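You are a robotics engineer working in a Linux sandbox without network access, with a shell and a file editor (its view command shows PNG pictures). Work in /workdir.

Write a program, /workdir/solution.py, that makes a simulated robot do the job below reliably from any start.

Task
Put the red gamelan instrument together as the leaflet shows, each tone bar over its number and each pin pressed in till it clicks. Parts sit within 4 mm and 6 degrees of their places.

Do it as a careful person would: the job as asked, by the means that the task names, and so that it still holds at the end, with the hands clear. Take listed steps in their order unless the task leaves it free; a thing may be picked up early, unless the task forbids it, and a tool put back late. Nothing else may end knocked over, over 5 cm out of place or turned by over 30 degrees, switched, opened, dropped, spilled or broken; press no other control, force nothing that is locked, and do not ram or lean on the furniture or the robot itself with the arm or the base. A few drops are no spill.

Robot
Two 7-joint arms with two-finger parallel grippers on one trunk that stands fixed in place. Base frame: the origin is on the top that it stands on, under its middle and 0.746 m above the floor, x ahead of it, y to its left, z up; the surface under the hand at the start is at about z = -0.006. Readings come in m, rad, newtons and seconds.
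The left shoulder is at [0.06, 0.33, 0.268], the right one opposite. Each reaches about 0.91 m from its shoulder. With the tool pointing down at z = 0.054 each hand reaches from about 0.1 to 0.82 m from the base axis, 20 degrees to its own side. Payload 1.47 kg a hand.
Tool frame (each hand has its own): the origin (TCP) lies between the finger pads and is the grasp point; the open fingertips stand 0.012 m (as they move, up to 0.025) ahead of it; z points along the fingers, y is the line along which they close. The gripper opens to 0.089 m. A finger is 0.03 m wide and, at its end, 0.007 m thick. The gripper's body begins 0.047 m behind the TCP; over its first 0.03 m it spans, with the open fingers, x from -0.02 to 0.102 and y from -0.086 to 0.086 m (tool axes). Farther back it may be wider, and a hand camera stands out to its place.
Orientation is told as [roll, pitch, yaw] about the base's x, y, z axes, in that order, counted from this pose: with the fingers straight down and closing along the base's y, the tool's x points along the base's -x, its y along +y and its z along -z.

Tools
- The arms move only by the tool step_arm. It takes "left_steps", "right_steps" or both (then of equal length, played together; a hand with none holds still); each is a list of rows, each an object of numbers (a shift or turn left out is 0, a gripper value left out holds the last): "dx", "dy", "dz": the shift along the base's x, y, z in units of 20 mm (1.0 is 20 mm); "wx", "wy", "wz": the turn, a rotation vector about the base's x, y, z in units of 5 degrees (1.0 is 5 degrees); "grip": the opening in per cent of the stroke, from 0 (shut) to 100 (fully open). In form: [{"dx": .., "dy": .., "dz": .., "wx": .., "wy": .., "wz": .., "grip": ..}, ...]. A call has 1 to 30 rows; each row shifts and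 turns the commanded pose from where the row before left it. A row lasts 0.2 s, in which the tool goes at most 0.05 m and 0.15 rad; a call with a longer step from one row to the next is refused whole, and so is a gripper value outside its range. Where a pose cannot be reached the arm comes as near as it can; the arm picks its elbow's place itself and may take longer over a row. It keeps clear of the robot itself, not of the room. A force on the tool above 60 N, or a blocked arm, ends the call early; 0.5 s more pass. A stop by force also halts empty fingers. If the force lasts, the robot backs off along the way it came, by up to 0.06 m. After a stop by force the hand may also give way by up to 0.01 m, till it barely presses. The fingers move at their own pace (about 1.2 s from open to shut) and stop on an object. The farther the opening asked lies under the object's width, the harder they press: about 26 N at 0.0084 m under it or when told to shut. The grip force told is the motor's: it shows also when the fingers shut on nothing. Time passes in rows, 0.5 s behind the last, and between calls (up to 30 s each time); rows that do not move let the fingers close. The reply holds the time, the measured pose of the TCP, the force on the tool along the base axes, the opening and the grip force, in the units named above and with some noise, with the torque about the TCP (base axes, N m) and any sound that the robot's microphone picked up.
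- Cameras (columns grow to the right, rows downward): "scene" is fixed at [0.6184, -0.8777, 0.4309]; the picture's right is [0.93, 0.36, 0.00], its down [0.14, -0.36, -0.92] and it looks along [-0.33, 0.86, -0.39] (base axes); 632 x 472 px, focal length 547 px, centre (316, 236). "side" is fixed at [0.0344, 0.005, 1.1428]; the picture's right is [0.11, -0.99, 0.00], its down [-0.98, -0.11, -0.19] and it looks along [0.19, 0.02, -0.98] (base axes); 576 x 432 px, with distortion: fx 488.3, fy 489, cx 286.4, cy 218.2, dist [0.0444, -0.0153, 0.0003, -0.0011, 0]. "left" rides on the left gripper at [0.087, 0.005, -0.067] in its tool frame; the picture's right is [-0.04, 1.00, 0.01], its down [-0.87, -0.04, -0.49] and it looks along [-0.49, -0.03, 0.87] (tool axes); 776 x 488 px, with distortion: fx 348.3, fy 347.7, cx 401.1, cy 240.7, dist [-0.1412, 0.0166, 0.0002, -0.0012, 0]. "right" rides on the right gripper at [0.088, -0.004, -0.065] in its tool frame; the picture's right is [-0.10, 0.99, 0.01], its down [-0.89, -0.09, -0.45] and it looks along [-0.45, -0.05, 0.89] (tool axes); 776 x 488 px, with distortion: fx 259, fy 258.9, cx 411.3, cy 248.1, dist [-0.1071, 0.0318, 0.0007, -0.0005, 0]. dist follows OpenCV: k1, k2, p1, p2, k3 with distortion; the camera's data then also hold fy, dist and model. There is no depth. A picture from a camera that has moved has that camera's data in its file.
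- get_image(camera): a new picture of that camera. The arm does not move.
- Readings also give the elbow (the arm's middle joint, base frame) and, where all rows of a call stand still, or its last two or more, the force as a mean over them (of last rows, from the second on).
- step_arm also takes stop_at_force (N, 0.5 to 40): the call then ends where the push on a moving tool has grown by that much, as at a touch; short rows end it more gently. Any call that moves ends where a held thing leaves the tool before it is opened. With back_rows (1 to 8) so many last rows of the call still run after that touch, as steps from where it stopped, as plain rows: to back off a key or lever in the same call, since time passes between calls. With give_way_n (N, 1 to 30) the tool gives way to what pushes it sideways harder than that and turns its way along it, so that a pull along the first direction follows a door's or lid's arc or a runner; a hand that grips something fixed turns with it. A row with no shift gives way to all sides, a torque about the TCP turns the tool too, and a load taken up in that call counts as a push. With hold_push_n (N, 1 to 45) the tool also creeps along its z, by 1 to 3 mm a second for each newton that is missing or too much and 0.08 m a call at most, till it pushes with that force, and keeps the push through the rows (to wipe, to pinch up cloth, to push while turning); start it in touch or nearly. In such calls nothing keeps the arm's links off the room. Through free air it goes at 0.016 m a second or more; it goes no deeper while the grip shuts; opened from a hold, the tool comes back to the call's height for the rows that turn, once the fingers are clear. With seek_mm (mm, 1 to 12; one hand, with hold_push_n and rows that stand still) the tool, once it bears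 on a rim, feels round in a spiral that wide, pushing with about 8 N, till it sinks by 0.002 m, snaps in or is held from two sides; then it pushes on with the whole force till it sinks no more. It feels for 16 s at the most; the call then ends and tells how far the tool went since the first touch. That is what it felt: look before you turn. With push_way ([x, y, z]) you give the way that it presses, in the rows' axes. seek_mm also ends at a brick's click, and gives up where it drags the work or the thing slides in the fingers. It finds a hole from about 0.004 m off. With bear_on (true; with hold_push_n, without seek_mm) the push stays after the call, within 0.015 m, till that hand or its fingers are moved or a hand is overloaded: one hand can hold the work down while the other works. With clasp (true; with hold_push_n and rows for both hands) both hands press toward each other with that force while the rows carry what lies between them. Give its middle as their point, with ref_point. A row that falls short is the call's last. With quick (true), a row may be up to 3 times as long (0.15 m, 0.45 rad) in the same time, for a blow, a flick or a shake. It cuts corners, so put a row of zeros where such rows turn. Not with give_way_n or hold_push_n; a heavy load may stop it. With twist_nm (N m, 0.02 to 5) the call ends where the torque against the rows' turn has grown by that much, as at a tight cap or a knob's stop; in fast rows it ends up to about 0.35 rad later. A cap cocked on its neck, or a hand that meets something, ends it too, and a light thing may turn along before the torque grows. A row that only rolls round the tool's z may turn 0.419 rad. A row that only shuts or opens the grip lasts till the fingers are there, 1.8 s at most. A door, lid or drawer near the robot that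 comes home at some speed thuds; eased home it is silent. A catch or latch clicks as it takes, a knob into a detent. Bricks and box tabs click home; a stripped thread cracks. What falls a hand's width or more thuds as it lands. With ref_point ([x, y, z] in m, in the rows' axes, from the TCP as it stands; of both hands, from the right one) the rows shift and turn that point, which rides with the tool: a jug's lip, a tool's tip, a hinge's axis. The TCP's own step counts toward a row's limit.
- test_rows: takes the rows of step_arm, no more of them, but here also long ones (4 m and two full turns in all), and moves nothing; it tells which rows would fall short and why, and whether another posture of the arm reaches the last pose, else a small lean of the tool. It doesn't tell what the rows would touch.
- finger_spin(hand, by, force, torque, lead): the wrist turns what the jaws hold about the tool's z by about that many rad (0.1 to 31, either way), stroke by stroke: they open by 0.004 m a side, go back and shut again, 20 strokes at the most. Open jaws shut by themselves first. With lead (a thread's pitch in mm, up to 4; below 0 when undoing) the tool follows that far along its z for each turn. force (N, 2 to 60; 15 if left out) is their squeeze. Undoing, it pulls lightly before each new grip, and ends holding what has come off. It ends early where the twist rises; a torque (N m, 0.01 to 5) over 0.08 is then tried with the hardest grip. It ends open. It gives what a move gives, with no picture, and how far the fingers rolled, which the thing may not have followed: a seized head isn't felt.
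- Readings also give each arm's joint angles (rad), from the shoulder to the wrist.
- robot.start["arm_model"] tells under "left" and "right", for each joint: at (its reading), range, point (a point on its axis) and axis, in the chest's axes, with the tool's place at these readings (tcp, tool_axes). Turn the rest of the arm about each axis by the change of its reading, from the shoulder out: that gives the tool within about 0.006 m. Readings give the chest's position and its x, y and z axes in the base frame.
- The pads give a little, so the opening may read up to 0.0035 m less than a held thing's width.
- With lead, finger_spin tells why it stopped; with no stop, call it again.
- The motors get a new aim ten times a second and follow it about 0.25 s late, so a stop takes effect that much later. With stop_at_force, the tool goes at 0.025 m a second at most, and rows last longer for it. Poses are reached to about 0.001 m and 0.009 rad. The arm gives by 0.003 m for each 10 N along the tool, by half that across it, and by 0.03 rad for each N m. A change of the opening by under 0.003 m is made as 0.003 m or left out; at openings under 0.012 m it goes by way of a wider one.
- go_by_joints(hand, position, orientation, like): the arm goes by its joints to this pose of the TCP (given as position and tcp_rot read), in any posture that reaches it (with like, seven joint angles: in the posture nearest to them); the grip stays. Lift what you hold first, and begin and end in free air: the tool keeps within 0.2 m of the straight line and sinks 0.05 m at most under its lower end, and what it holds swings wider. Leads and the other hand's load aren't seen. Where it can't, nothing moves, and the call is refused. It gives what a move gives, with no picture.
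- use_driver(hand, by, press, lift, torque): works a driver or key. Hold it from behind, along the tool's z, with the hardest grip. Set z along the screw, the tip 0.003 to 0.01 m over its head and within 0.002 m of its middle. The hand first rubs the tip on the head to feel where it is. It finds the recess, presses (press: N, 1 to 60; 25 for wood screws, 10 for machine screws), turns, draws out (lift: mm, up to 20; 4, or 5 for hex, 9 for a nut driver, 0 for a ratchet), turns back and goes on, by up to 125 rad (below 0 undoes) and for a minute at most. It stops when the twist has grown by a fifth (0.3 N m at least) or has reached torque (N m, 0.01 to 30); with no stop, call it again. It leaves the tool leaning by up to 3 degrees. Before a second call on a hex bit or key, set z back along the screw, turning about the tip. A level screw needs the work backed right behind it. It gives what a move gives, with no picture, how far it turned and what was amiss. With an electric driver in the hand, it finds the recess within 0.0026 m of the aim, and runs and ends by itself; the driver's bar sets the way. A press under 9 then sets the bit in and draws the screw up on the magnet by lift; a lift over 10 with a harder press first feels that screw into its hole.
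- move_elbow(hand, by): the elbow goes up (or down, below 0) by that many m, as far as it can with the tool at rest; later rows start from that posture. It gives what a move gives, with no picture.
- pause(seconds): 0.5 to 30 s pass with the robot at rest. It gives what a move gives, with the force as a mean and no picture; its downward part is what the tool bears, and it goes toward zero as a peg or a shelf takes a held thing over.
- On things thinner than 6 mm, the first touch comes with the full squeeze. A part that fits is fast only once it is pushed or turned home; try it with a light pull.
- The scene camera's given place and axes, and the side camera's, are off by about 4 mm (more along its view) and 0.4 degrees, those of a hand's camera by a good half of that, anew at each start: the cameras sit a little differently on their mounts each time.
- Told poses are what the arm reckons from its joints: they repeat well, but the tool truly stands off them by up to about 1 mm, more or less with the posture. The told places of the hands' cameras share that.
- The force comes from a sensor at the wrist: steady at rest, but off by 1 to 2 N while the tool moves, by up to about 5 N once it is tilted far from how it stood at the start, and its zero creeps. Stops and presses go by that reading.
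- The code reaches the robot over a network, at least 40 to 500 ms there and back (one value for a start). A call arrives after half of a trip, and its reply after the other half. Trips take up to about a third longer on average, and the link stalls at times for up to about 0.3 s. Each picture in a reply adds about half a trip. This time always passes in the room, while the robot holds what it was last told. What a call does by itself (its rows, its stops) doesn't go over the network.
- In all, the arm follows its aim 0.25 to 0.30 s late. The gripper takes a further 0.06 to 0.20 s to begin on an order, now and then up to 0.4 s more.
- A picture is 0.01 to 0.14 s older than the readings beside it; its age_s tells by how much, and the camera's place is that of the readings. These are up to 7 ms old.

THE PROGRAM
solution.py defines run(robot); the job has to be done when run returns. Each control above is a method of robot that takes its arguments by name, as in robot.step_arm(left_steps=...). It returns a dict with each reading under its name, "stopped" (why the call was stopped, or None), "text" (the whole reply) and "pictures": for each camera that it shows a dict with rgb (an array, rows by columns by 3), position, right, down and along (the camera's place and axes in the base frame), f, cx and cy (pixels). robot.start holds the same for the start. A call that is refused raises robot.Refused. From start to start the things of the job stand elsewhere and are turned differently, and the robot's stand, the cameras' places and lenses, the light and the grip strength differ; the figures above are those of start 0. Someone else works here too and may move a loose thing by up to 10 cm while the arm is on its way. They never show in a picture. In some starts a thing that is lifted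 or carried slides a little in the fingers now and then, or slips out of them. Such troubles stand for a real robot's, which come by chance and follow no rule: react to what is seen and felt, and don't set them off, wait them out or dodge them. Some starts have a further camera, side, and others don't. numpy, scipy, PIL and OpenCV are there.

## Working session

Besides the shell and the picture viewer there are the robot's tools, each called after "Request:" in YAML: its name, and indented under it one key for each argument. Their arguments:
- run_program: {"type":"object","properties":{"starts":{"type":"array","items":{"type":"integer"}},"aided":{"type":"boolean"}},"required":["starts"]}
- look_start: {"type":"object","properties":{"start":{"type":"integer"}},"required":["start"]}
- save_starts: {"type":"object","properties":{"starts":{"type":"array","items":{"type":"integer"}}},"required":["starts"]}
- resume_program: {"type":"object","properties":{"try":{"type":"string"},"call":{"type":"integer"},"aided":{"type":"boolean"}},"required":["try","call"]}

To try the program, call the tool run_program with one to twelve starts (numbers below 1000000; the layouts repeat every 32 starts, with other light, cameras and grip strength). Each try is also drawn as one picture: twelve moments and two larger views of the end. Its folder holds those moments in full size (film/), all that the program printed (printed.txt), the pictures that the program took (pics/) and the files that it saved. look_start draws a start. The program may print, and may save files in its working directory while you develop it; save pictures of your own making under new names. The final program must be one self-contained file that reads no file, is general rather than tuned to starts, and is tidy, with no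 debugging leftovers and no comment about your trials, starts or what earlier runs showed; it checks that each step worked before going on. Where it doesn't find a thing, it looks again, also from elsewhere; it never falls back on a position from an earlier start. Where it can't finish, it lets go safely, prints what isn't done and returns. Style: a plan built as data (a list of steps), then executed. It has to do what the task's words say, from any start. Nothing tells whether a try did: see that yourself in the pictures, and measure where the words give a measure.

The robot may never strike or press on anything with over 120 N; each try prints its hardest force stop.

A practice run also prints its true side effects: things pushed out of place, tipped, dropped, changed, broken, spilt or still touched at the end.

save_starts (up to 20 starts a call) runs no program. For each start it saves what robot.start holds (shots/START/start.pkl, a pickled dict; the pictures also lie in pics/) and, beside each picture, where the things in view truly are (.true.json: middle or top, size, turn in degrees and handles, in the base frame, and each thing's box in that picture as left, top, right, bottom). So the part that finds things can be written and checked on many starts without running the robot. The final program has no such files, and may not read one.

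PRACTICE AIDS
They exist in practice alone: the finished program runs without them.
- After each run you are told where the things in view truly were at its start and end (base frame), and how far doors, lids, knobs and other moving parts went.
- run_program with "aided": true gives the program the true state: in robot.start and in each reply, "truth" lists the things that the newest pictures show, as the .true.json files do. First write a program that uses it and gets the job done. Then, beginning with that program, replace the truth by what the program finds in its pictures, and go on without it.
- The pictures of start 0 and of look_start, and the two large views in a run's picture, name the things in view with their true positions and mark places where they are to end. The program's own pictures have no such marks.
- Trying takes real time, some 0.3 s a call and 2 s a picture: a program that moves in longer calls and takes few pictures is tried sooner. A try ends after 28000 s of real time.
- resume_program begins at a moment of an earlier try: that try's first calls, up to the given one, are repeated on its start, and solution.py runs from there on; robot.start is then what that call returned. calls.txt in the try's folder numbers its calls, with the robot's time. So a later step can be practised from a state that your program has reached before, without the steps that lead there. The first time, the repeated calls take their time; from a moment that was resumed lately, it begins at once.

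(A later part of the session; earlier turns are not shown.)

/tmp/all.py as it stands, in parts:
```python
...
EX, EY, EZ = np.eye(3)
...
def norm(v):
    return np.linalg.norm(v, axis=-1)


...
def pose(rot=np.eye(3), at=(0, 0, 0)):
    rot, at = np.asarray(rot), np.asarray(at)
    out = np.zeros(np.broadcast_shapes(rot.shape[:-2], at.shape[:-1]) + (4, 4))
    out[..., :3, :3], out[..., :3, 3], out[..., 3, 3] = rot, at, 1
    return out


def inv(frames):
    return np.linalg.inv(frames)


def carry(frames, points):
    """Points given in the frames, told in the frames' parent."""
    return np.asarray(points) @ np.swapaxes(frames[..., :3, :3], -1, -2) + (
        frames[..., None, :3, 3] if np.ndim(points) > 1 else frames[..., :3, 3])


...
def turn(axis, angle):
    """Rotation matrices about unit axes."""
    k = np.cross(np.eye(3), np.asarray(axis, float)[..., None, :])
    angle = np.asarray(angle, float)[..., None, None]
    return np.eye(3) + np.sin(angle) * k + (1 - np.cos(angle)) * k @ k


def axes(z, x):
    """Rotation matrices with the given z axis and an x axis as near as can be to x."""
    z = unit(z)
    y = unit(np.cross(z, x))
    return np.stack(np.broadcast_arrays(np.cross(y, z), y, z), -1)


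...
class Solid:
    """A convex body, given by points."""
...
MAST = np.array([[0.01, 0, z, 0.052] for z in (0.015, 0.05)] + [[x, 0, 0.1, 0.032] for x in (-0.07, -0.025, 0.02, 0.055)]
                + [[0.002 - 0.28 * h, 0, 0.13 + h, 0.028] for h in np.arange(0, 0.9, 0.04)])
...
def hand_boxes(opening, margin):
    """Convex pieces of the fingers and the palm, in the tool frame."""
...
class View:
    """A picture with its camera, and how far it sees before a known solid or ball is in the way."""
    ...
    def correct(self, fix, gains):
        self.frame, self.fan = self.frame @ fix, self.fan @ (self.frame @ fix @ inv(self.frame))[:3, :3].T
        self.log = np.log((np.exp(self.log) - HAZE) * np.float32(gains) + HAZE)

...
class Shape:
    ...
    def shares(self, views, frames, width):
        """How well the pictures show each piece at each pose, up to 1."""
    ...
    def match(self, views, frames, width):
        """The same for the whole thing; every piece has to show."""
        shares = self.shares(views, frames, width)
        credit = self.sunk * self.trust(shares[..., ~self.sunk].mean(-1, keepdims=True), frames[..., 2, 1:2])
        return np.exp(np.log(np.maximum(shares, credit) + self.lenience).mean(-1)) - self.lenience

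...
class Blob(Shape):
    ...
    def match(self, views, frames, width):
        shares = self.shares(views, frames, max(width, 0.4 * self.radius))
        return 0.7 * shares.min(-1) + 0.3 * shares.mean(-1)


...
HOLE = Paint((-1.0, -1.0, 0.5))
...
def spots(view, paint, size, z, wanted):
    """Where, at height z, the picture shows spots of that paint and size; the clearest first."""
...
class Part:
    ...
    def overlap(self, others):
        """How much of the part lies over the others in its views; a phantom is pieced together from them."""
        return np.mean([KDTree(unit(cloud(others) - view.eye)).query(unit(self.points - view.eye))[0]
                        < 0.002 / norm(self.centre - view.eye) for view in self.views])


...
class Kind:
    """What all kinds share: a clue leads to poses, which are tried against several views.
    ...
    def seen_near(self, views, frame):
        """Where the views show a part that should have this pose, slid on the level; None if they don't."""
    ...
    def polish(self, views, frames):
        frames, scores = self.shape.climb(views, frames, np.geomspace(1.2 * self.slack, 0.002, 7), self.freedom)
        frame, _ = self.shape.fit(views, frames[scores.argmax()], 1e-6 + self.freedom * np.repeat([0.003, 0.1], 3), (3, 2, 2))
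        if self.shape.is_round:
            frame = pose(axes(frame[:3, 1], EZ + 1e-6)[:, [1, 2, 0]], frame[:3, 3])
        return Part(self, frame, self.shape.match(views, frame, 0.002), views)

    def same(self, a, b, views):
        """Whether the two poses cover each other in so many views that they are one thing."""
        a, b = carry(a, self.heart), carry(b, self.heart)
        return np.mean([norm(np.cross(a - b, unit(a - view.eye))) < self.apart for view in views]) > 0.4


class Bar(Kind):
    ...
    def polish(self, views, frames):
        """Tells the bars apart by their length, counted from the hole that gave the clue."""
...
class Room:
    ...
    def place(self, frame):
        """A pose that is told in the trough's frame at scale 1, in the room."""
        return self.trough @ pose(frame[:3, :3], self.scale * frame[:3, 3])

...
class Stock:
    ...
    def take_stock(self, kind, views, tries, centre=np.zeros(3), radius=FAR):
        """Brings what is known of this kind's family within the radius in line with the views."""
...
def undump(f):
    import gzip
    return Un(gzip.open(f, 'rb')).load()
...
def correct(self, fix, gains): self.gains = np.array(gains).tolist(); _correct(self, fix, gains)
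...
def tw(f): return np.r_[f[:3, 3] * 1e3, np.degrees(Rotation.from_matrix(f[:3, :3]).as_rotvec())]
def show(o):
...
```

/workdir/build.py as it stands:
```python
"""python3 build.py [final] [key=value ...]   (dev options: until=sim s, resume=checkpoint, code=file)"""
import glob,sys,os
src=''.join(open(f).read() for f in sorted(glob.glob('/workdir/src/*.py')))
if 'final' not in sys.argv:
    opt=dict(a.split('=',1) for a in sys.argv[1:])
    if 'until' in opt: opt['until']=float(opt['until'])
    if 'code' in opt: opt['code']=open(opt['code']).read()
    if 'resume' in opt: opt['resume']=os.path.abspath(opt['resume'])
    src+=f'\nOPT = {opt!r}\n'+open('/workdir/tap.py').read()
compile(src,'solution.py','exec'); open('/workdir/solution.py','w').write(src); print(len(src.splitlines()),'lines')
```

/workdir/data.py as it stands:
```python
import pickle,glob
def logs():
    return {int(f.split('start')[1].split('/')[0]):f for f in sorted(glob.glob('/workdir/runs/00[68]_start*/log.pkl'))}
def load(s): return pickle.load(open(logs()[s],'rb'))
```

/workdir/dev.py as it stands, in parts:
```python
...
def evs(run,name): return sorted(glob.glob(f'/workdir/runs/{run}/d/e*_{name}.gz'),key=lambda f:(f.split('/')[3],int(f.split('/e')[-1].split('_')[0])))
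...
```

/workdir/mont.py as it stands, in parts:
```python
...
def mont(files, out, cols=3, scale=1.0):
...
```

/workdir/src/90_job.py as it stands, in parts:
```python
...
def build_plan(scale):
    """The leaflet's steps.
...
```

```bash
cd /workdir && sed -n 135,207p runs/040_start174/calls.txt | tr '\n' ';'; echo; echo; sed -n 165,235p runs/040_start175/calls.txt | tr '\n' ';'; cat mont.py
```

```text
135 259.5 s step_arm;136 260.9 s step_arm;137 262.4 s step_arm;138 263.4 s step_arm;139 265.4 s step_arm;140 267.8 s go_by_joints;141 268.9 s go_by_joints;142 270.3 s go_by_joints;143 270.4 s get_image;144 271.6 s step_arm;145 271.6 s get_image;146 273.3 s step_arm;147 273.4 s get_image;148 277.6 s go_by_joints;149 279.2 s go_by_joints;150 279.3 s get_image;151 280.7 s step_arm;152 280.8 s get_image;153 282.8 s step_arm;154 282.9 s get_image;155 285.6 s step_arm;156 286.9 s go_by_joints;157 288.4 s go_by_joints;158 288.5 s get_image;159 290.1 s step_arm;160 290.2 s get_image;161 291.6 s step_arm;162 291.7 s get_image;163 294.7 s go_by_joints;164 296.2 s go_by_joints;165 296.3 s get_image;166 297.7 s step_arm;167 297.8 s get_image;168 299.8 s step_arm;169 299.9 s get_image;170 302.5 s step_arm;171 303.8 s go_by_joints;172 305.9 s go_by_joints;173 305.9 s get_image;174 307.3 s step_arm;175 307.4 s get_image;176 309.4 s step_arm;177 309.5 s get_image;178 312.4 s step_arm;179 313.6 s go_by_joints;180 316.3 s go_by_joints;181 316.4 s get_image;182 318.6 s step_arm;183 318.7 s get_image;184 320.5 s step_arm;185 320.6 s get_image;186 323.4 s step_arm;187 324.7 s go_by_joints;188 327.5 s go_by_joints;189 327.6 s get_image;190 329.2 s step_arm;191 329.3 s get_image;192 330.9 s step_arm;193 331.0 s get_image;194 333.5 s step_arm;195 334.7 s go_by_joints;196 336.7 s go_by_joints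;197 336.8 s get_image;198 338.0 s step_arm;199 338.1 s get_image;200 340.0 s step_arm;201 340.1 s get_image;202 342.5 s step_arm;203 343.4 s go_by_joints;204 345.8 s go_by_joints;205 347.8 s go_by_joints;

165 344.7 s step_arm;166 345.0 s get_image;167 346.9 s step_arm;168 347.1 s get_image;169 351.6 s go_by_joints;170 351.9 s get_image;171 354.3 s go_by_joints;172 354.6 s get_image;173 359.4 s go_by_joints;174 359.6 s get_image;175 362.0 s go_by_joints;176 362.2 s get_image;177 364.3 s go_by_joints;178 364.6 s get_image;179 366.5 s go_by_joints;180 366.8 s get_image;181 369.9 s go_by_joints;182 370.2 s get_image;183 372.6 s go_by_joints;184 372.9 s get_image;185 375.3 s go_by_joints;186 377.3 s go_by_joints;187 377.6 s get_image;188 380.1 s go_by_joints;189 382.6 s go_by_joints;190 382.9 s get_image;191 385.8 s go_by_joints;192 388.2 s go_by_joints;193 390.6 s go_by_joints;194 390.9 s get_image;195 392.7 s go_by_joints;196 393.0 s get_image;197 395.4 s go_by_joints;198 395.8 s get_image;199 397.4 s go_by_joints;200 398.0 s get_image;201 400.9 s go_by_joints;202 401.2 s get_image;203 403.7 s go_by_joints;204 404.0 s get_image;205 417.0 s go_by_joints;206 419.4 s go_by_joints;207 419.6 s get_image;208 423.0 s go_by_joints;209 425.2 s go_by_joints;210 427.5 s go_by_joints;211 427.8 s get_image;212 430.9 s go_by_joints;213 431.1 s get_image;214 433.6 s go_by_joints;215 433.8 s get_image;216 436.2 s go_by_joints;217 436.5 s get_image;218 438.5 s go_by_joints;219 438.8 s get_image;220 441.8 s go_by_joints;221 442.1 s get_image;222 444.9 s go_by_joints;223 445.1 s get_image;224 448.0 s go_by_joints;225 449.9 s go_by_joints;226 450.2 s get_image;227 453.3 s go_by_joints;228 455.5 s go_by_joints;229 455.8 s get_image;230 459.7 s go_by_joints;231 462.6 s go_by_joints;232 465.8 s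 go_by_joints;233 466.1 s get_image;234 468.2 s go_by_joints;235 468.4 s get_image;import sys, cv2, numpy as np
def mont(files, out, cols=3, scale=1.0):
    ims=[cv2.imread(f) if isinstance(f,str) else f for f in files]
    h=max(i.shape[0] for i in ims); w=max(i.shape[1] for i in ims)
    rows=(len(ims)+cols-1)//cols
    M=np.zeros((rows*h,cols*w,3),np.uint8)
    for k,i in enumerate(ims):
        M[(k//cols)*h:(k//cols)*h+i.shape[0],(k%cols)*w:(k%cols)*w+i.shape[1]]=i
    if scale!=1: M=cv2.resize(M,None,fx=scale,fy=scale,interpolation=cv2.INTER_AREA if scale<1 else cv2.INTER_CUBIC)
    cv2.imwrite(out,M)
if __name__=='__main__':
    mont(sys.argv[4:],sys.argv[1],int(sys.argv[2]),float(sys.argv[3]))
```

```bash
cd /workdir && cat > exp/pc.py <<'E'
import sys,glob,cv2,json,numpy as np
from mont import mont
run,a,b=sys.argv[1],int(sys.argv[2]),int(sys.argv[3])
calls=[l.split() for l in open(f'/workdir/runs/{run}/calls.txt')]
pics=sorted(f for f in glob.glob(f'/workdir/runs/{run}/pics/*.png') if not f.split('/')[-1].startswith('000'))
g=[c for c in calls if c[3]=='get_image']
print(len(g),len(pics))
ims=[]
for c,f in zip(g,pics):
    if a<=int(c[0])<=b:
        im=cv2.imread(f); j=json.load(open(f[:-3]+'json'))
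        cv2.putText(im,f"{c[0]} {c[1]}s {f.split('/')[-1]} {j['position']}",(5,20),0,0.6,(0,255,255),2); ims.append(im)
mont(ims[:int(sys.argv[5]) if len(sys.argv)>5 else 9],'/workdir/v/'+sys.argv[4]+'.png',3,0.66)
E
./py exp/pc.py 040_start174 118 147 a; ./py exp/pc.py 040_start175 148 170 b; sed -n 112,136p runs/040_start174/calls.txt | tr '\n' ';'; echo; sed -n 140,166p runs/040_start175/calls.txt | tr '\n' ';'
```

```text
65 65
195 195
112 215.7 s step_arm;113 216.9 s step_arm;114 219.0 s step_arm;115 220.0 s step_arm;116 220.1 s get_image;117 225.7 s go_by_joints;118 228.3 s go_by_joints;119 230.3 s go_by_joints;120 230.4 s get_image;121 232.0 s step_arm;122 232.1 s get_image;123 234.5 s step_arm;124 234.6 s get_image;125 238.4 s go_by_joints;126 241.6 s go_by_joints;127 242.4 s step_arm;128 247.0 s step_arm;129 247.1 s get_image;130 250.0 s step_arm;131 251.6 s step_arm;132 253.4 s step_arm;133 254.8 s step_arm;134 257.4 s go_by_joints;135 259.5 s step_arm;136 260.9 s step_arm;
140 297.3 s step_arm;141 299.6 s step_arm;142 301.0 s step_arm;143 303.2 s step_arm;144 304.5 s step_arm;145 304.8 s get_image;146 308.2 s go_by_joints;147 310.8 s go_by_joints;148 313.0 s go_by_joints;149 313.2 s get_image;150 315.3 s step_arm;151 315.5 s get_image;152 317.2 s step_arm;153 317.4 s get_image;154 323.4 s go_by_joints;155 324.8 s step_arm;156 329.2 s step_arm;157 329.4 s get_image;158 332.5 s step_arm;159 334.1 s step_arm;160 336.0 s step_arm;161 337.6 s step_arm;162 339.9 s go_by_joints;163 342.7 s go_by_joints;164 342.9 s get_image;165 344.7 s step_arm;166 345.0 s get_image;
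```

View /workdir/v/a.png

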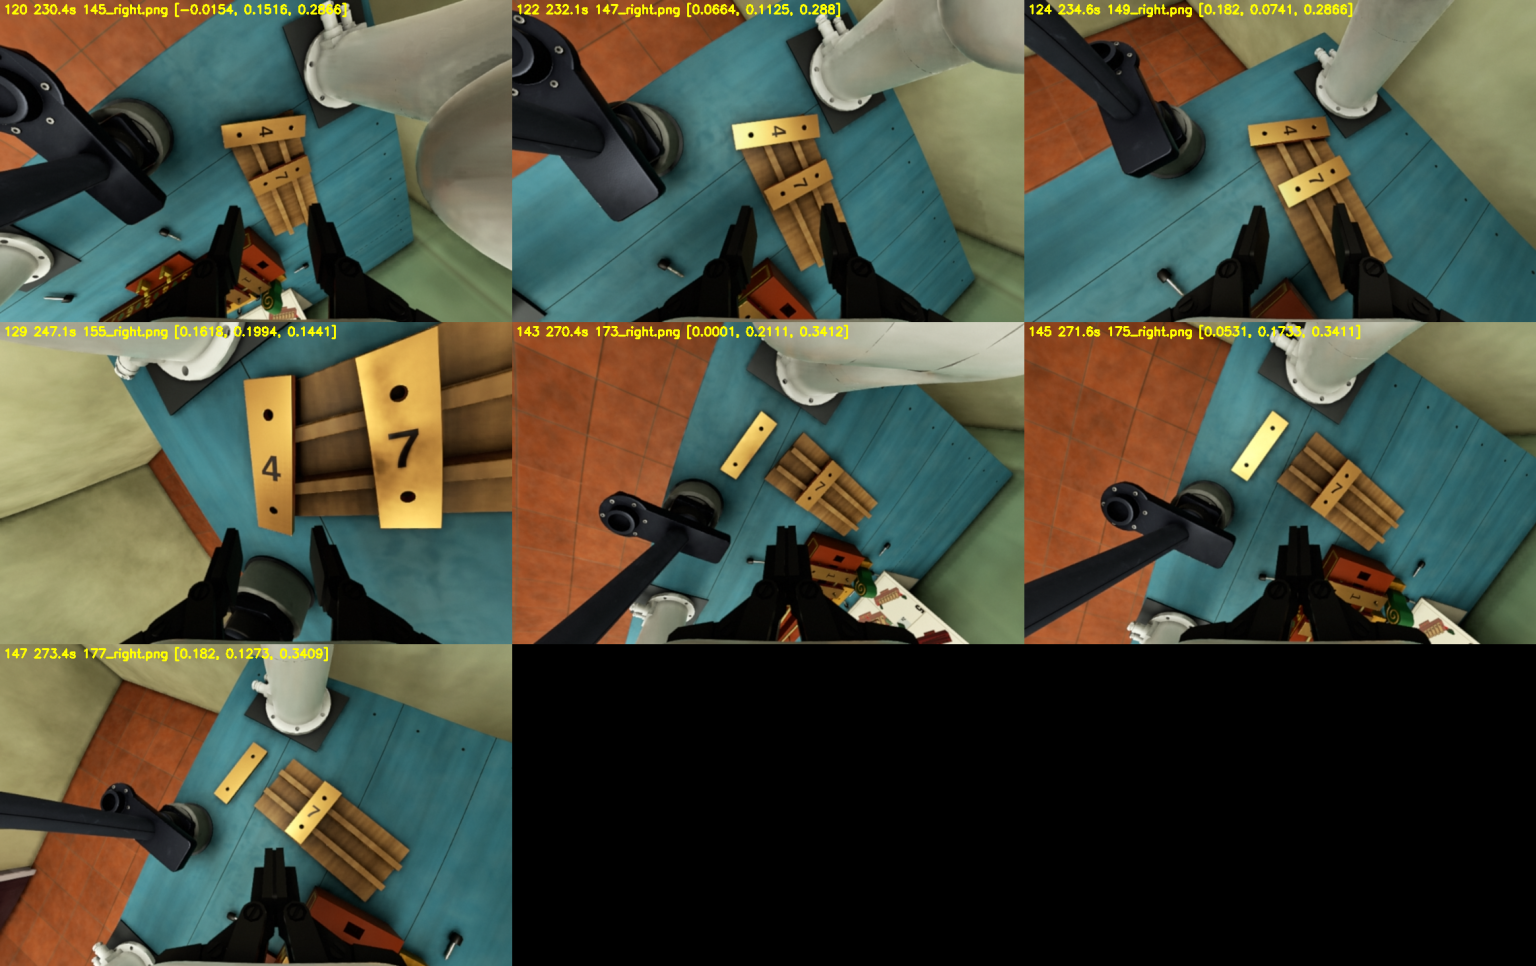

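View /workdir/v/b.png

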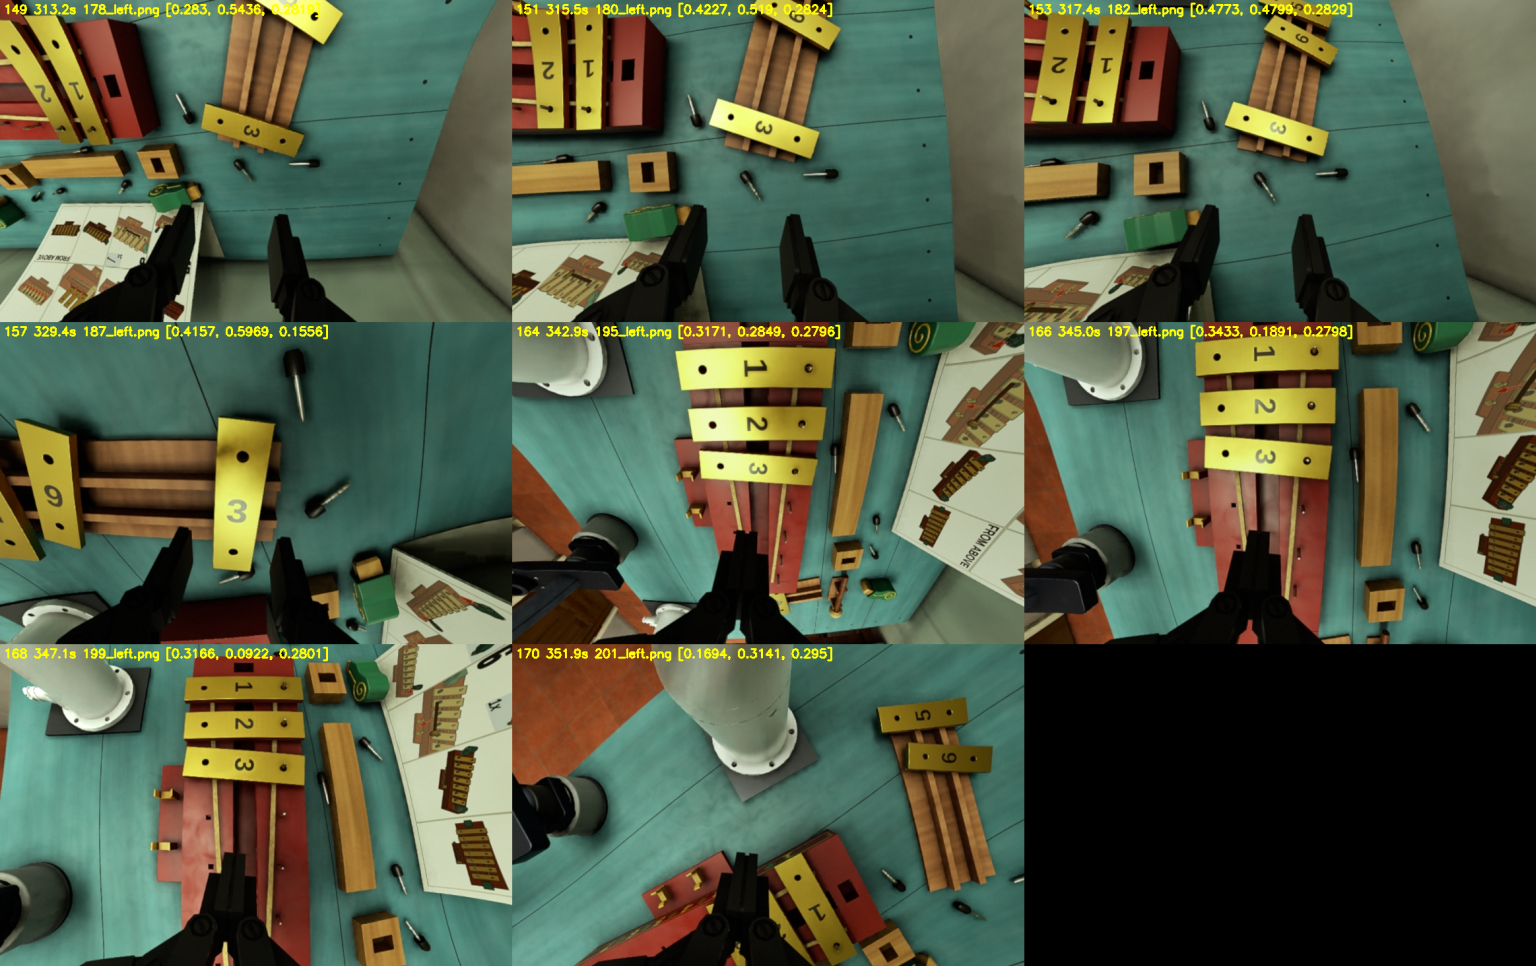

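```bash
cd /workdir && awk '$2>330 && $2<620' runs/040_start178/calls.txt | awk '{printf "%s %s %s;",$1,int($2),substr($4,1,2)}'; python3 build.py until=365
```

```text
174 330 go;175 333 go;176 334 st;177 339 st;178 339 ge;179 342 st;180 343 st;181 345 st;182 346 st;183 349 go;184 352 st;185 352 ge;186 354 st;187 356 st;188 359 st;189 360 st;190 362 st;191 363 st;192 363 ge;193 366 go;194 369 go;195 369 ge;196 371 st;197 371 ge;198 373 st;199 373 ge;200 379 go;201 380 st;202 384 st;203 384 ge;204 387 st;205 389 st;206 391 st;207 393 st;208 395 go;209 397 go;210 401 st;211 401 ge;212 402 st;213 404 st;214 407 go;215 409 go;216 416 st;217 417 st;218 418 st;219 420 st;220 421 st;221 425 go;222 427 go;223 428 go;224 431 go;225 431 ge;226 433 st;227 434 ge;228 435 st;229 435 ge;230 439 go;231 441 go;232 444 go;233 444 ge;234 446 st;235 446 ge;236 448 st;237 448 ge;238 452 go;239 454 go;240 456 go;241 458 st;242 463 st;243 463 ge;244 466 st;245 467 st;246 469 st;247 471 st;248 473 go;249 476 go;250 477 go;251 478 ge;252 479 st;253 479 ge;254 481 st;255 481 ge;256 484 go;257 485 go;258 485 ge;259 487 st;260 487 ge;261 489 st;262 489 ge;263 493 go;264 497 go;265 499 st;266 503 st;267 503 ge;268 506 st;269 508 st;270 509 st;271 511 st;272 513 go;273 519 go;274 522 st;275 522 ge;276 524 st;277 526 st;278 528 st;279 529 st;280 531 st;281 533 st;282 533 ge;283 537 go;284 537 ge;285 539 st;286 539 ge;287 541 st;288 541 ge;289 551 go;290 553 go;291 556 go;292 558 go;293 559 st;294 564 st;295 564 ge;296 567 st;297 569 st;298 571 st;299 572 st;300 576 go;301 578 go;302 579 st;303 582 go;304 583 st;305 585 st;306 586 st;307 587 st;308 590 st;309 591 st;310 593 go;311 596 go;312 600 st;313 600 ge;314 602 st;315 604 st;316 605 st;317 608 st;318 609 st;319 611 st;320 613 st;321 614 st;322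 617 st;323 618 st;2240 lines
```

Request:
run_program:
  starts: [174,175]

```text
start 174: the program ran to its end; ended at 368 s after 189 calls; force stops 1, the hardest at 247 N; side effects: saron bar5 is still touched; picture: runs/041_start174/film.png
truly, at the start (base frame, m): saron trough middle [0.335, -0.172, 0.034], turned -85.0 degrees; tone bar middle [0.235, 0.165, 0.022], turned -10.0 degrees; tone bar middle [0.384, -0.608, 0.02], turned -14.0 degrees; tone bar middle [0.315, 0.143, 0.022], turned -15.0 degrees; tone bar middle [0.085, 0.174, 0.022], turned -22.0 degrees; tone bar middle [0.442, -0.639, 0.02], turned 174.0 degrees; tone bar middle [0.301, -0.607, 0.02], turned 6.0 degrees; tone bar middle [0.174, 0.163, 0.022], turned -6.0 degrees; end scroll middle [0.46, 0.002, 0.048], turned -84.0 degrees; end scroll middle [0.671, -0.515, 0.016], turned 167.0 degrees; wooden mallet middle [0.561, -0.558, 0.024], turned -113.0 degrees; bar pin middle [0.185, -0.081, 0.004], turned 71.0 degrees; bar pin middle [0.504, 0.092, 0.004], turned -86.0 degrees; bar pin middle [0.554, -0.139, 0.004], turned 149.0 degrees; bar pin middle [0.537, -0.081, 0.004], turned -85.0 degrees; bar pin middle [0.566, -0.206, 0.004], turned 66.0 degrees
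truly, at the end (base frame, m): saron trough middle [0.335, -0.172, 0.034], turned -85.0 degrees; tone bar middle [0.343, -0.006, 0.056], turned -85.0 degrees; tone bar middle [0.349, -0.061, 0.056], turned -84.0 degrees; tone bar middle [0.352, -0.115, 0.056], turned -85.0 degrees; tone bar middle [0.358, -0.169, 0.056], turned -84.0 degrees; tone bar middle [0.363, -0.224, 0.091], turned -85.0 degrees; tone bar middle [0.301, -0.607, 0.02], turned 6.0 degrees; tone bar middle [0.174, 0.164, 0.022], turned -6.0 degrees; end scroll middle [0.46, 0.002, 0.048], turned -84.0 degrees; end scroll middle [0.671, -0.515, 0.016], turned 167.0 degrees; wooden mallet middle [0.561, -0.558, 0.024], turned -113.0 degrees; bar pin middle [0.185, -0.081, 0.004], turned 71.0 degrees; bar pin middle [0.504, 0.092, 0.004], turned -86.0 degrees; bar pin middle [0.554, -0.139, 0.004], turned 149.0 degrees; bar pin middle [0.537, -0.081, 0.004], turned -85.0 degrees; bar pin middle [0.566, -0.206, 0.004], turned 66.0 degrees
Trying to lay tone bar 4 over its number: the left arm was stopped: stopped (left hand): the arm was blocked (hand on something outside); the commanded pose is now the measured one
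Trying to lay tone bar 4 over its number: the left arm was stopped: stopped (left hand): the force on the tool passed its limit at 247 N (the readings are from after the stop); the commanded pose is now the measured one
halted
real 449 cpu 108 sim 368 calls 189 MB 336

start 175: the program ran to its end; ended at 367 s after 174 calls; force stops 0; side effects: the hand isn't clear of saron bar6; picture: runs/041_start175/film.png
truly, at the start (base frame, m): saron trough middle [0.288, 0.119, 0.034], turned -89.0 degrees; tone bar middle [0.305, 0.517, 0.019], turned 154.0 degrees; tone bar middle [0.424, -0.205, 0.02], turned -167.0 degrees; tone bar middle [0.384, 0.51, 0.019], turned -19.0 degrees; tone bar middle [0.358, -0.206, 0.02], turned -167.0 degrees; tone bar middle [0.159, 0.552, 0.019], turned 158.0 degrees; tone bar middle [0.23, 0.555, 0.019], turned 149.0 degrees; tone bar middle [0.308, -0.239, 0.02], turned -165.0 degrees; end scroll middle [0.514, 0.358, 0.013], turned -79.0 degrees; end scroll middle [0.612, -0.178, 0.015], turned 57.0 degrees; wooden mallet middle [0.509, -0.189, 0.024], turned -85.0 degrees; bar pin middle [0.446, 0.59, 0.003], turned 2.0 degrees; bar pin middle [0.514, 0.233, 0.003], turned -47.0 degrees; bar pin middle [0.464, 0.493, 0.003], turned 33.0 degrees; bar pin middle [0.541, 0.029, 0.003], turned -69.0 degrees; bar pin middle [0.355, 0.408, 0.003], turned -161.0 degrees
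truly, at the end (base frame, m): saron trough middle [0.288, 0.119, 0.034], turned -89.0 degrees; tone bar middle [0.312, 0.288, 0.057], turned -89.0 degrees; tone bar middle [0.31, 0.233, 0.057], turned -89.0 degrees; tone bar middle [0.312, 0.175, 0.057], turned -90.0 degrees; tone bar middle [0.312, 0.118, 0.057], turned -89.0 degrees; tone bar middle [0.16, 0.552, 0.019], turned 158.0 degrees; tone bar middle [0.23, 0.555, 0.019], turned 149.0 degrees; tone bar middle [0.308, -0.239, 0.02], turned -165.0 degrees; end scroll middle [0.514, 0.358, 0.013], turned -79.0 degrees; end scroll middle [0.612, -0.178, 0.015], turned 57.0 degrees; wooden mallet middle [0.509, -0.189, 0.024], turned -85.0 degrees; bar pin middle [0.446, 0.59, 0.003], turned 2.0 degrees; bar pin middle [0.514, 0.233, 0.003], turned -47.0 degrees; bar pin middle [0.464, 0.493, 0.003], turned 33.0 degrees; bar pin middle [0.541, 0.029, 0.003], turned -69.0 degrees; bar pin middle [0.355, 0.408, 0.003], turned -161.0 degrees
Trying to lay tone bar 2 over its number: the tone bar 2 slipped
halted
real 432 cpu 96 sim 367 calls 174 MB 329
```

```bash
cd /workdir && grep -n "stopped" runs/041_start174/log.txt | cut -c1-260 | head; ./lg 041_start174 112 135 200; grep -E "^(11[0-9]|12[0-9]) " runs/041_start174/joints.txt
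```

```text
117:[118 225s]    . l go  p [284.3 534.7 605.8] F [ 21.2 -39.5 -22.4] w 45.1 stopped: stopped (left hand): the arm was blocked (hand on something outside); the commanded pose is now the measured one
118:[118 225s] !! carry_out e26 the left arm was stopped: stopped (left hand): the arm was blocked (hand on something outside); the commanded pose is now the measured one
121:[120 230s]    . l go  p [-22.  500.1 690. ] F [ 0.4 -2.9  1.6] w 45.1 stopped: stopped (left hand): the force on the tool passed its limit at 247 N (the readings are from after the stop); the commanded pose is now the measured one
122:[120 230s] !! carry_out e27 the left arm was stopped: stopped (left hand): the force on the tool passed its limit at 247 N (the readings are from after the stop); the commanded pose is now the measured one
[112 215s] l st [0. 0. -15.2] sf=4 p [352.8 -114.9 77.6] F [0.1 0.1 -2.6] w 35.6 TOUCH
[113 216s] l st [0 0 0] p [352.9 -115. 77.7] F [0.1 0.3 0. ] w 45.1
[114 218s] l st [0. 0. 35.] sf=20 p [352.5 -115.2 113. ] F [0.3 0. -0.1] w 45.1
[115 219s] l st [0. 0. 58.3] p [352.1 -114.4 170.7] F [0.2 0.2 0. ] w 45.1
[116 219s] trough_drift -> [0.8 -0.1 0. 0. 0. 0. ] (0.0s)
[116 219s] seen_near -> [-0.9 0.1 0. -0. -0. -0.2] (0.1s)
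[116 219s] sits e25 lay tone bar 3 over its number -> True (0.1s)
[116 219s] >> carry_out e26 lay tone bar 4 over its number
[117 223s] l go p [363.3 292. 703.2] F [0.6 -0.7 -0.5] w 45.1
[118 225s] l go p [284.3 534.7 605.8] F [21.2 -39.5 -22.4] w 45.1 stopped: stopped (left hand): the arm was blocked (hand on something outside); the commanded pose is now the measured one
[118 225s] !! carry_out e26 the left arm was stopped: stopped (left hand): the arm was blocked (hand on something outside); the commanded pose is now the measured one
[118 225s] >> carry_out e27 lay tone bar 4 over its number
[119 228s] l go p [53.6 348.6 768.5] F [-0.9 2. -1.7] w 45.1
[120 230s] l go p [-22. 500.1 690. ] F [0.4 -2.9 1.6] w 45.1 stopped: stopped (left hand): the force on the tool passed its limit at 247 N (the readings are from after the stop); the commanded pose is
[120 230s] !! carry_out e27 the left arm was stopped: stopped (left hand): the force on the tool passed its limit at 247 N (the readings are from after the stop); the commanded pose is now the measure
[120 230s] >> carry_out e28 lay tone bar 4 over its number
[121 234s] l go p [97.5 389.8 686. ] F [-0.3 1.8 -1.5] w 45.1
[122 236s] l go p [280.1 329.3 560.2] F [0.1 0.2 -0.2] w 45.1
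[123 238s] r go p [326.3 -102.3 512.4] F [0.4 -1. 0.1] w 45.1
[124 241s] r go p [80.9 128.5 217.2] F [0.3 -0.7 0.3] w 45.1
[126 243s] r st [43.9 -21.5 -20. ] p [124.7 107.5 196.6] F [0.4 -0.8 0.6] w 45.1
[128 245s] r st [72.9 -28.1 -21. ] p [197.9 79.7 176.4] F [0.1 -1.2 0.2] w 45.1
[129 245s] take_stock e29 tone bar 4 0.07 -> <tone bar 4 [85.1 174.8 21.3] 0.92> <tone bar 7 [117.3 160.1 21.1] 0.36> (1.8s)
[129 245s] choose e30 <tone bar 4 [85.1 174.8 21.3] 0.92> -> Way(14.9 right use 2 c 6.0 w 36 o 48) (0.5s)
[129 245s] make_room e31 <tone bar 4 [85.1 174.8 21.3] 0.92> -> False (0.0s)
[129 245s] >> pick_up e32 <tone bar 4 [85.1 174.8 21.3] 0.92> Way(14.9 right use 2 c 6.0 w 36 o 48)
[130 249s] l go p [272.4 272.7 560. ] F [0.1 0.4 0. ] w 45.1
[131 252s] r go p [96.9 127.2 178.5] F [0.7 -0.7 0.3] w 45.1
[132 254s] r st [0 0 0] p [97.1 127.2 178.5] F [0.8 -0.7 0.3] w 48.4
[133 258s] r st [0.1 0.2 -94.9] sf=6.0 p [96.9 127.6 83. ] F [0.8 -0.9 -0.1] w 48.4
[135 261s] r st [-19.2 7.7 -44.7] sf=4.0 p [77.2 135.3 37.9] F [0.6 -0.9 0.4] w 48.4
117 left 0.946 0.26 0.047 1.883 -0.014 0.998 1.093 0.011 -0.65 0.024 1.506 0.096 1.465 1.434 -0.003 -0.649 0.026 1.506 0.108 1.466 1.424 0.072 0.041 4.2
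118 left -0.003 -0.649 0.026 1.506 0.108 1.466 1.424 -1.833 -0.277 0.0 1.307 -0.0 2.112 1.093 -1.19 -0.59 0.408 1.543 -0.175 1.74 1.258 0.224 -0.067 2.1
119 left -1.19 -0.59 0.408 1.543 -0.175 1.74 1.258 -1.497 -0.758 0.204 0.839 -0.334 2.197 1.626 -1.494 -0.763 0.202 0.848 -0.332 2.194 1.625 -0.216 0.083 3.2
120 left -1.494 -0.763 0.202 0.848 -0.332 2.194 1.625 -2.356 -0.277 0.0 1.307 -0.0 2.112 1.258 -1.932 -0.543 0.058 1.11 -0.154 2.121 1.426 0.224 -0.061 1.5
121 left -1.932 -0.543 0.058 1.11 -0.154 2.121 1.426 -0.871 -0.889 0.029 1.275 -0.083 2.122 1.455 -0.88 -0.894 0.028 1.283 -0.077 2.117 1.445 -0.137 0.056 3.6
122 left -0.88 -0.894 0.028 1.283 -0.077 2.117 1.445 0.0 -0.503 0.0 1.476 -0.0 2.169 1.426 -0.023 -0.501 0.014 1.473 0.005 2.171 1.422 0.144 0.046 1.9
123 right -0.785 -0.504 -0.002 1.477 0.003 2.169 -1.216 0.639 -0.617 -0.001 1.907 0.101 1.438 -1.139 0.634 -0.616 0.003 1.908 0.103 1.438 -1.14 0.181 0.086 2.6
124 right 0.634 -0.616 0.003 1.908 0.103 1.438 -1.14 1.553 -0.196 0.0 2.371 -0.132 0.7 -1.111 1.506 -0.197 0.045 2.374 -0.117 0.696 -1.122 0.32 0.025 2.6
```

View /workdir/runs/041_start174/film.png

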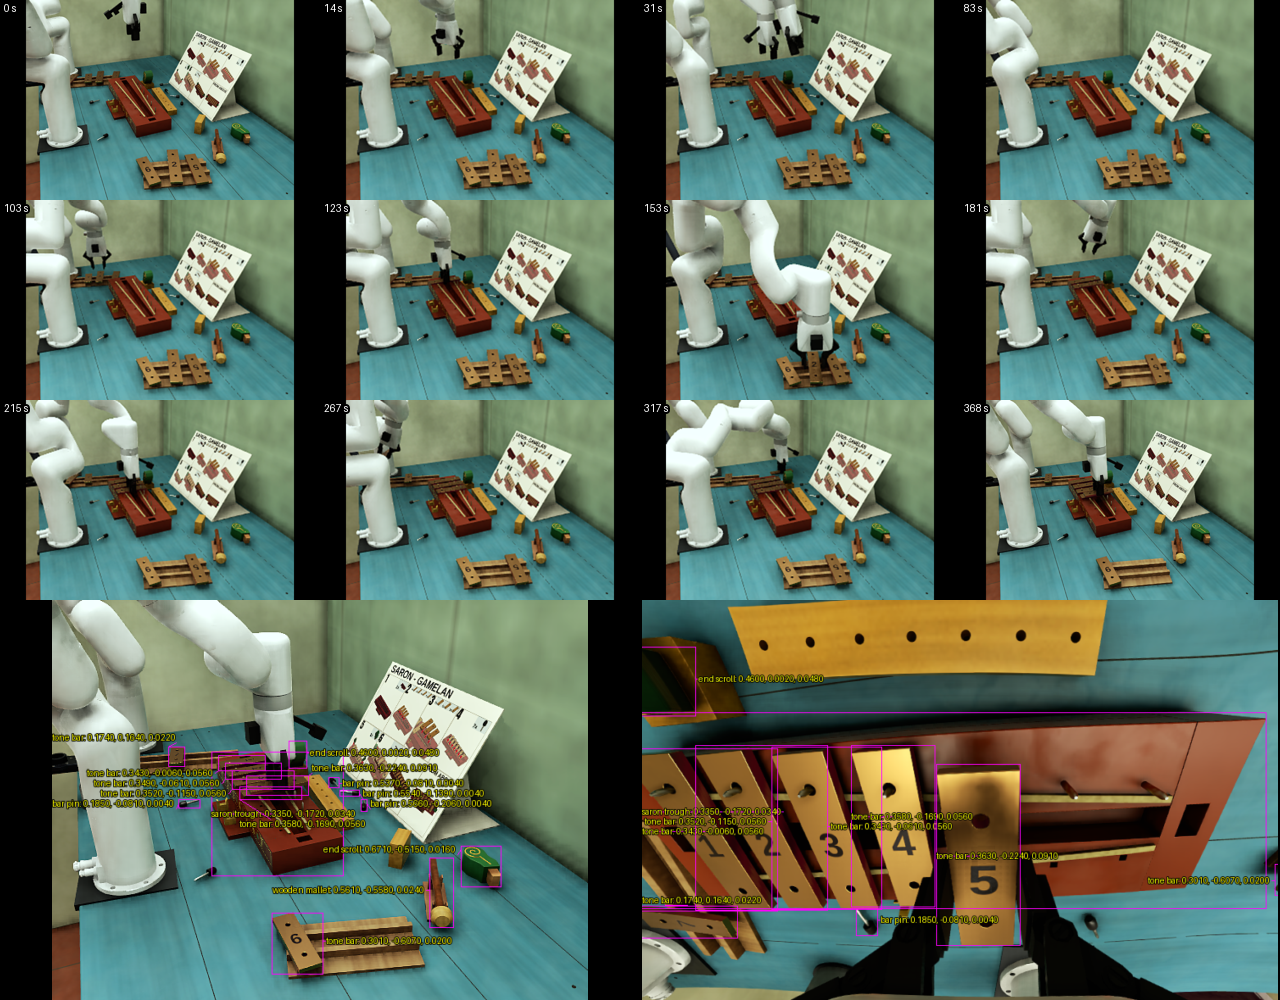

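```bash
cd /workdir && for f in runs/0[234]*/joints.txt; do awk -v f=$f '$(NF-1)<-0.004{print f,$1,$2,$(NF-1)}' $f; done | awk '{printf "%s %s %s %s; ",substr($1,6,12),$2,$3,$4}'; echo; cat runs/0[234]*/joints.txt | wc -l; ./py exp/pc.py 040_start178 283 345 a; sed -n 323,350p runs/040_start178/calls.txt | awk '{printf "%s %s %s;",$1,int($2),substr($4,1,2)}'
```

```text
041_start174 118 left -0.067; 041_start174 120 left -0.061; 
11168
197 197
323 618 st;324 620 st;325 621 st;326 622 st;327 624 go;328 624 ge;329 626 st;330 626 ge;331 627 st;332 628 ge;333 631 st;334 633 go;335 634 st;336 639 st;337 639 ge;338 643 st;339 644 st;340 646 st;341 648 st;342 651 go;343 652 st;344 655 go;345 656 st;346 658 st;347 660 st;348 661 st;349 663 st;350 664 st;
```

View /workdir/v/a.png

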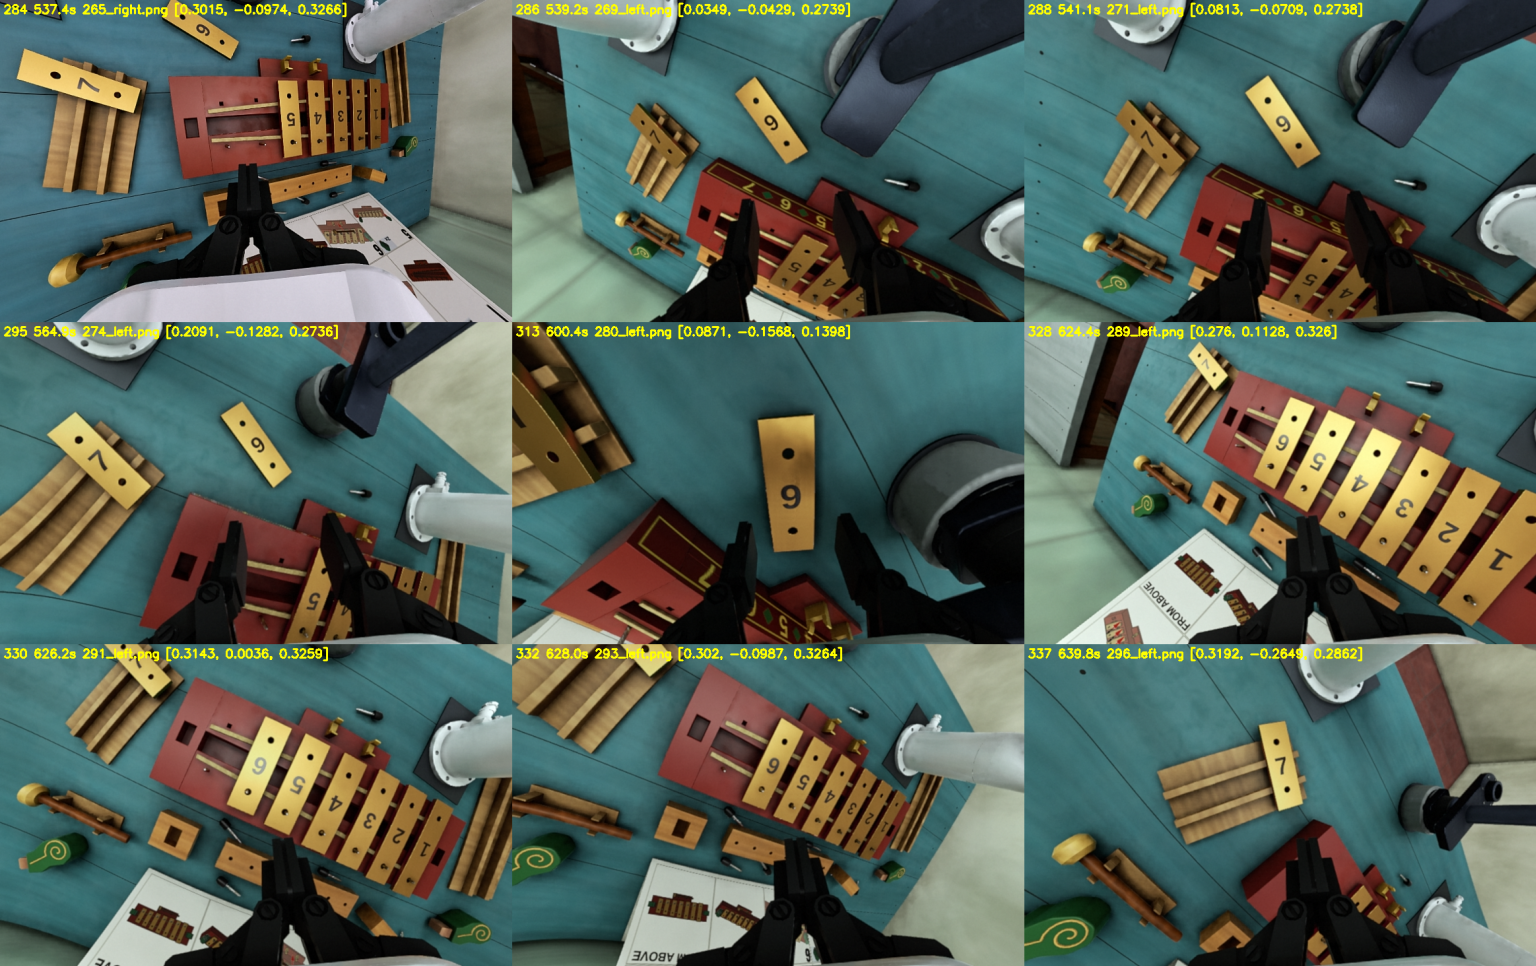

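```bash
cd /workdir && grep "carry_out" runs/041_start175/log.txt | cut -c1-100; cat >> dev.py <<'E'
import json
def pic_view(job,run,name,opening=0.0):
    f=f'/workdir/runs/{run}/pics/{name}'; p=json.load(open(f+'.json')); p['rgb']=cv2.imread(f+'.png')[...,::-1]; h=name.split('_')[1]
    for k in ('position','right','down','along','dist'): p[k]=np.array(p[k])
    T=pose(axes(p['along'],p['right']),p['position'])@inv(job.body.mounts[h])
    v=View(h,p,list(job.room.screens)+[Solid(carry(T,c)) for c in hand_boxes(opening,0.002)],np.concatenate([MAST]+[a.column for a in job.body.arms.values()]))
    v.correct(*job.room.camera_fixes[h]); v.raw=p['rgb']; return v
E
cat > exp/n1.py <<'E'
from dev import *
c=[undump(f) for f in evs('041_start175','carry_out')]
job=[x['job'] for x in c if len(x['job'].room.fitted)==2][0]
V=[pic_view(job,'040_start175',f'{n}_left') for n in (195,197,199)]
plan=build_plan(job.room.scale); st=plan[2]; k=st.kind; seat=job.room.place(st.seat)
print('seat',tw(seat), job.room.table_z)
seen=k.seen_near(V,seat); print('seen',None if seen is None else tw(inv(seat)@seen))
F=pose(turn(EZ,np.radians(-95)),(0.311,0.179,0.057))
print(k.shape.match(V,F,0.002),k.shape.shares(V,F,0.002))
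p=Kind.polish(k,V,F[None]); print(show(p),tw(p.frame), k.shape.shares(V,p.frame,0.002))
w=lambda P: norm((P-seat[:3,3])[...,:2])<0.07
for v in V: print(np.round(spots(v,HOLE,0.008,job.room.table_z+0.025,w)*1e3))
r=job.stock.take_stock(k,V,4,seat[:3,3],0.07); print(show(r))
r=job.stock.take_stock(k,V,12,seat[:3,3],0.2); print(show(r))
print(p.overlap(job.room.seated),[k.same(p.frame,o.frame,V) for o in job.room.seated])
E
./py exp/n1.py
```

```text
[39 61s] >> carry_out e5 lay tone bar 1 over its number
[63 140s] >> carry_out e12 lay tone bar 2 over its number
[78 175s] !! carry_out e12 the tone bar 2 slipped
[79 176s] >> carry_out e16 lay tone bar 2 over its number
[105 228s] >> carry_out e23 lay tone bar 3 over its number
[131 280s] >> carry_out e30 lay tone bar 4 over its number
[162 341s] >> carry_out e38 lay tone bar 5 over its number
seat [311.44  175.799  56.921   0.      0.    -89.399] -0.004715137730119633
seen [-2.461 -0.179 -0.009  0.02  -0.005 -5.109]
0.9222348933304937 [0.905 0.927 0.946 0.944 0.943 0.871]
<tone bar 3 [311.194 178.306  56.925] 0.93> [311.194 178.306  56.925   0.215  -0.036 -94.627] [0.918 0.926 0.95  0.946 0.943 0.874]
[]
[]
[]


0.0 [np.False_, np.False_]
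```

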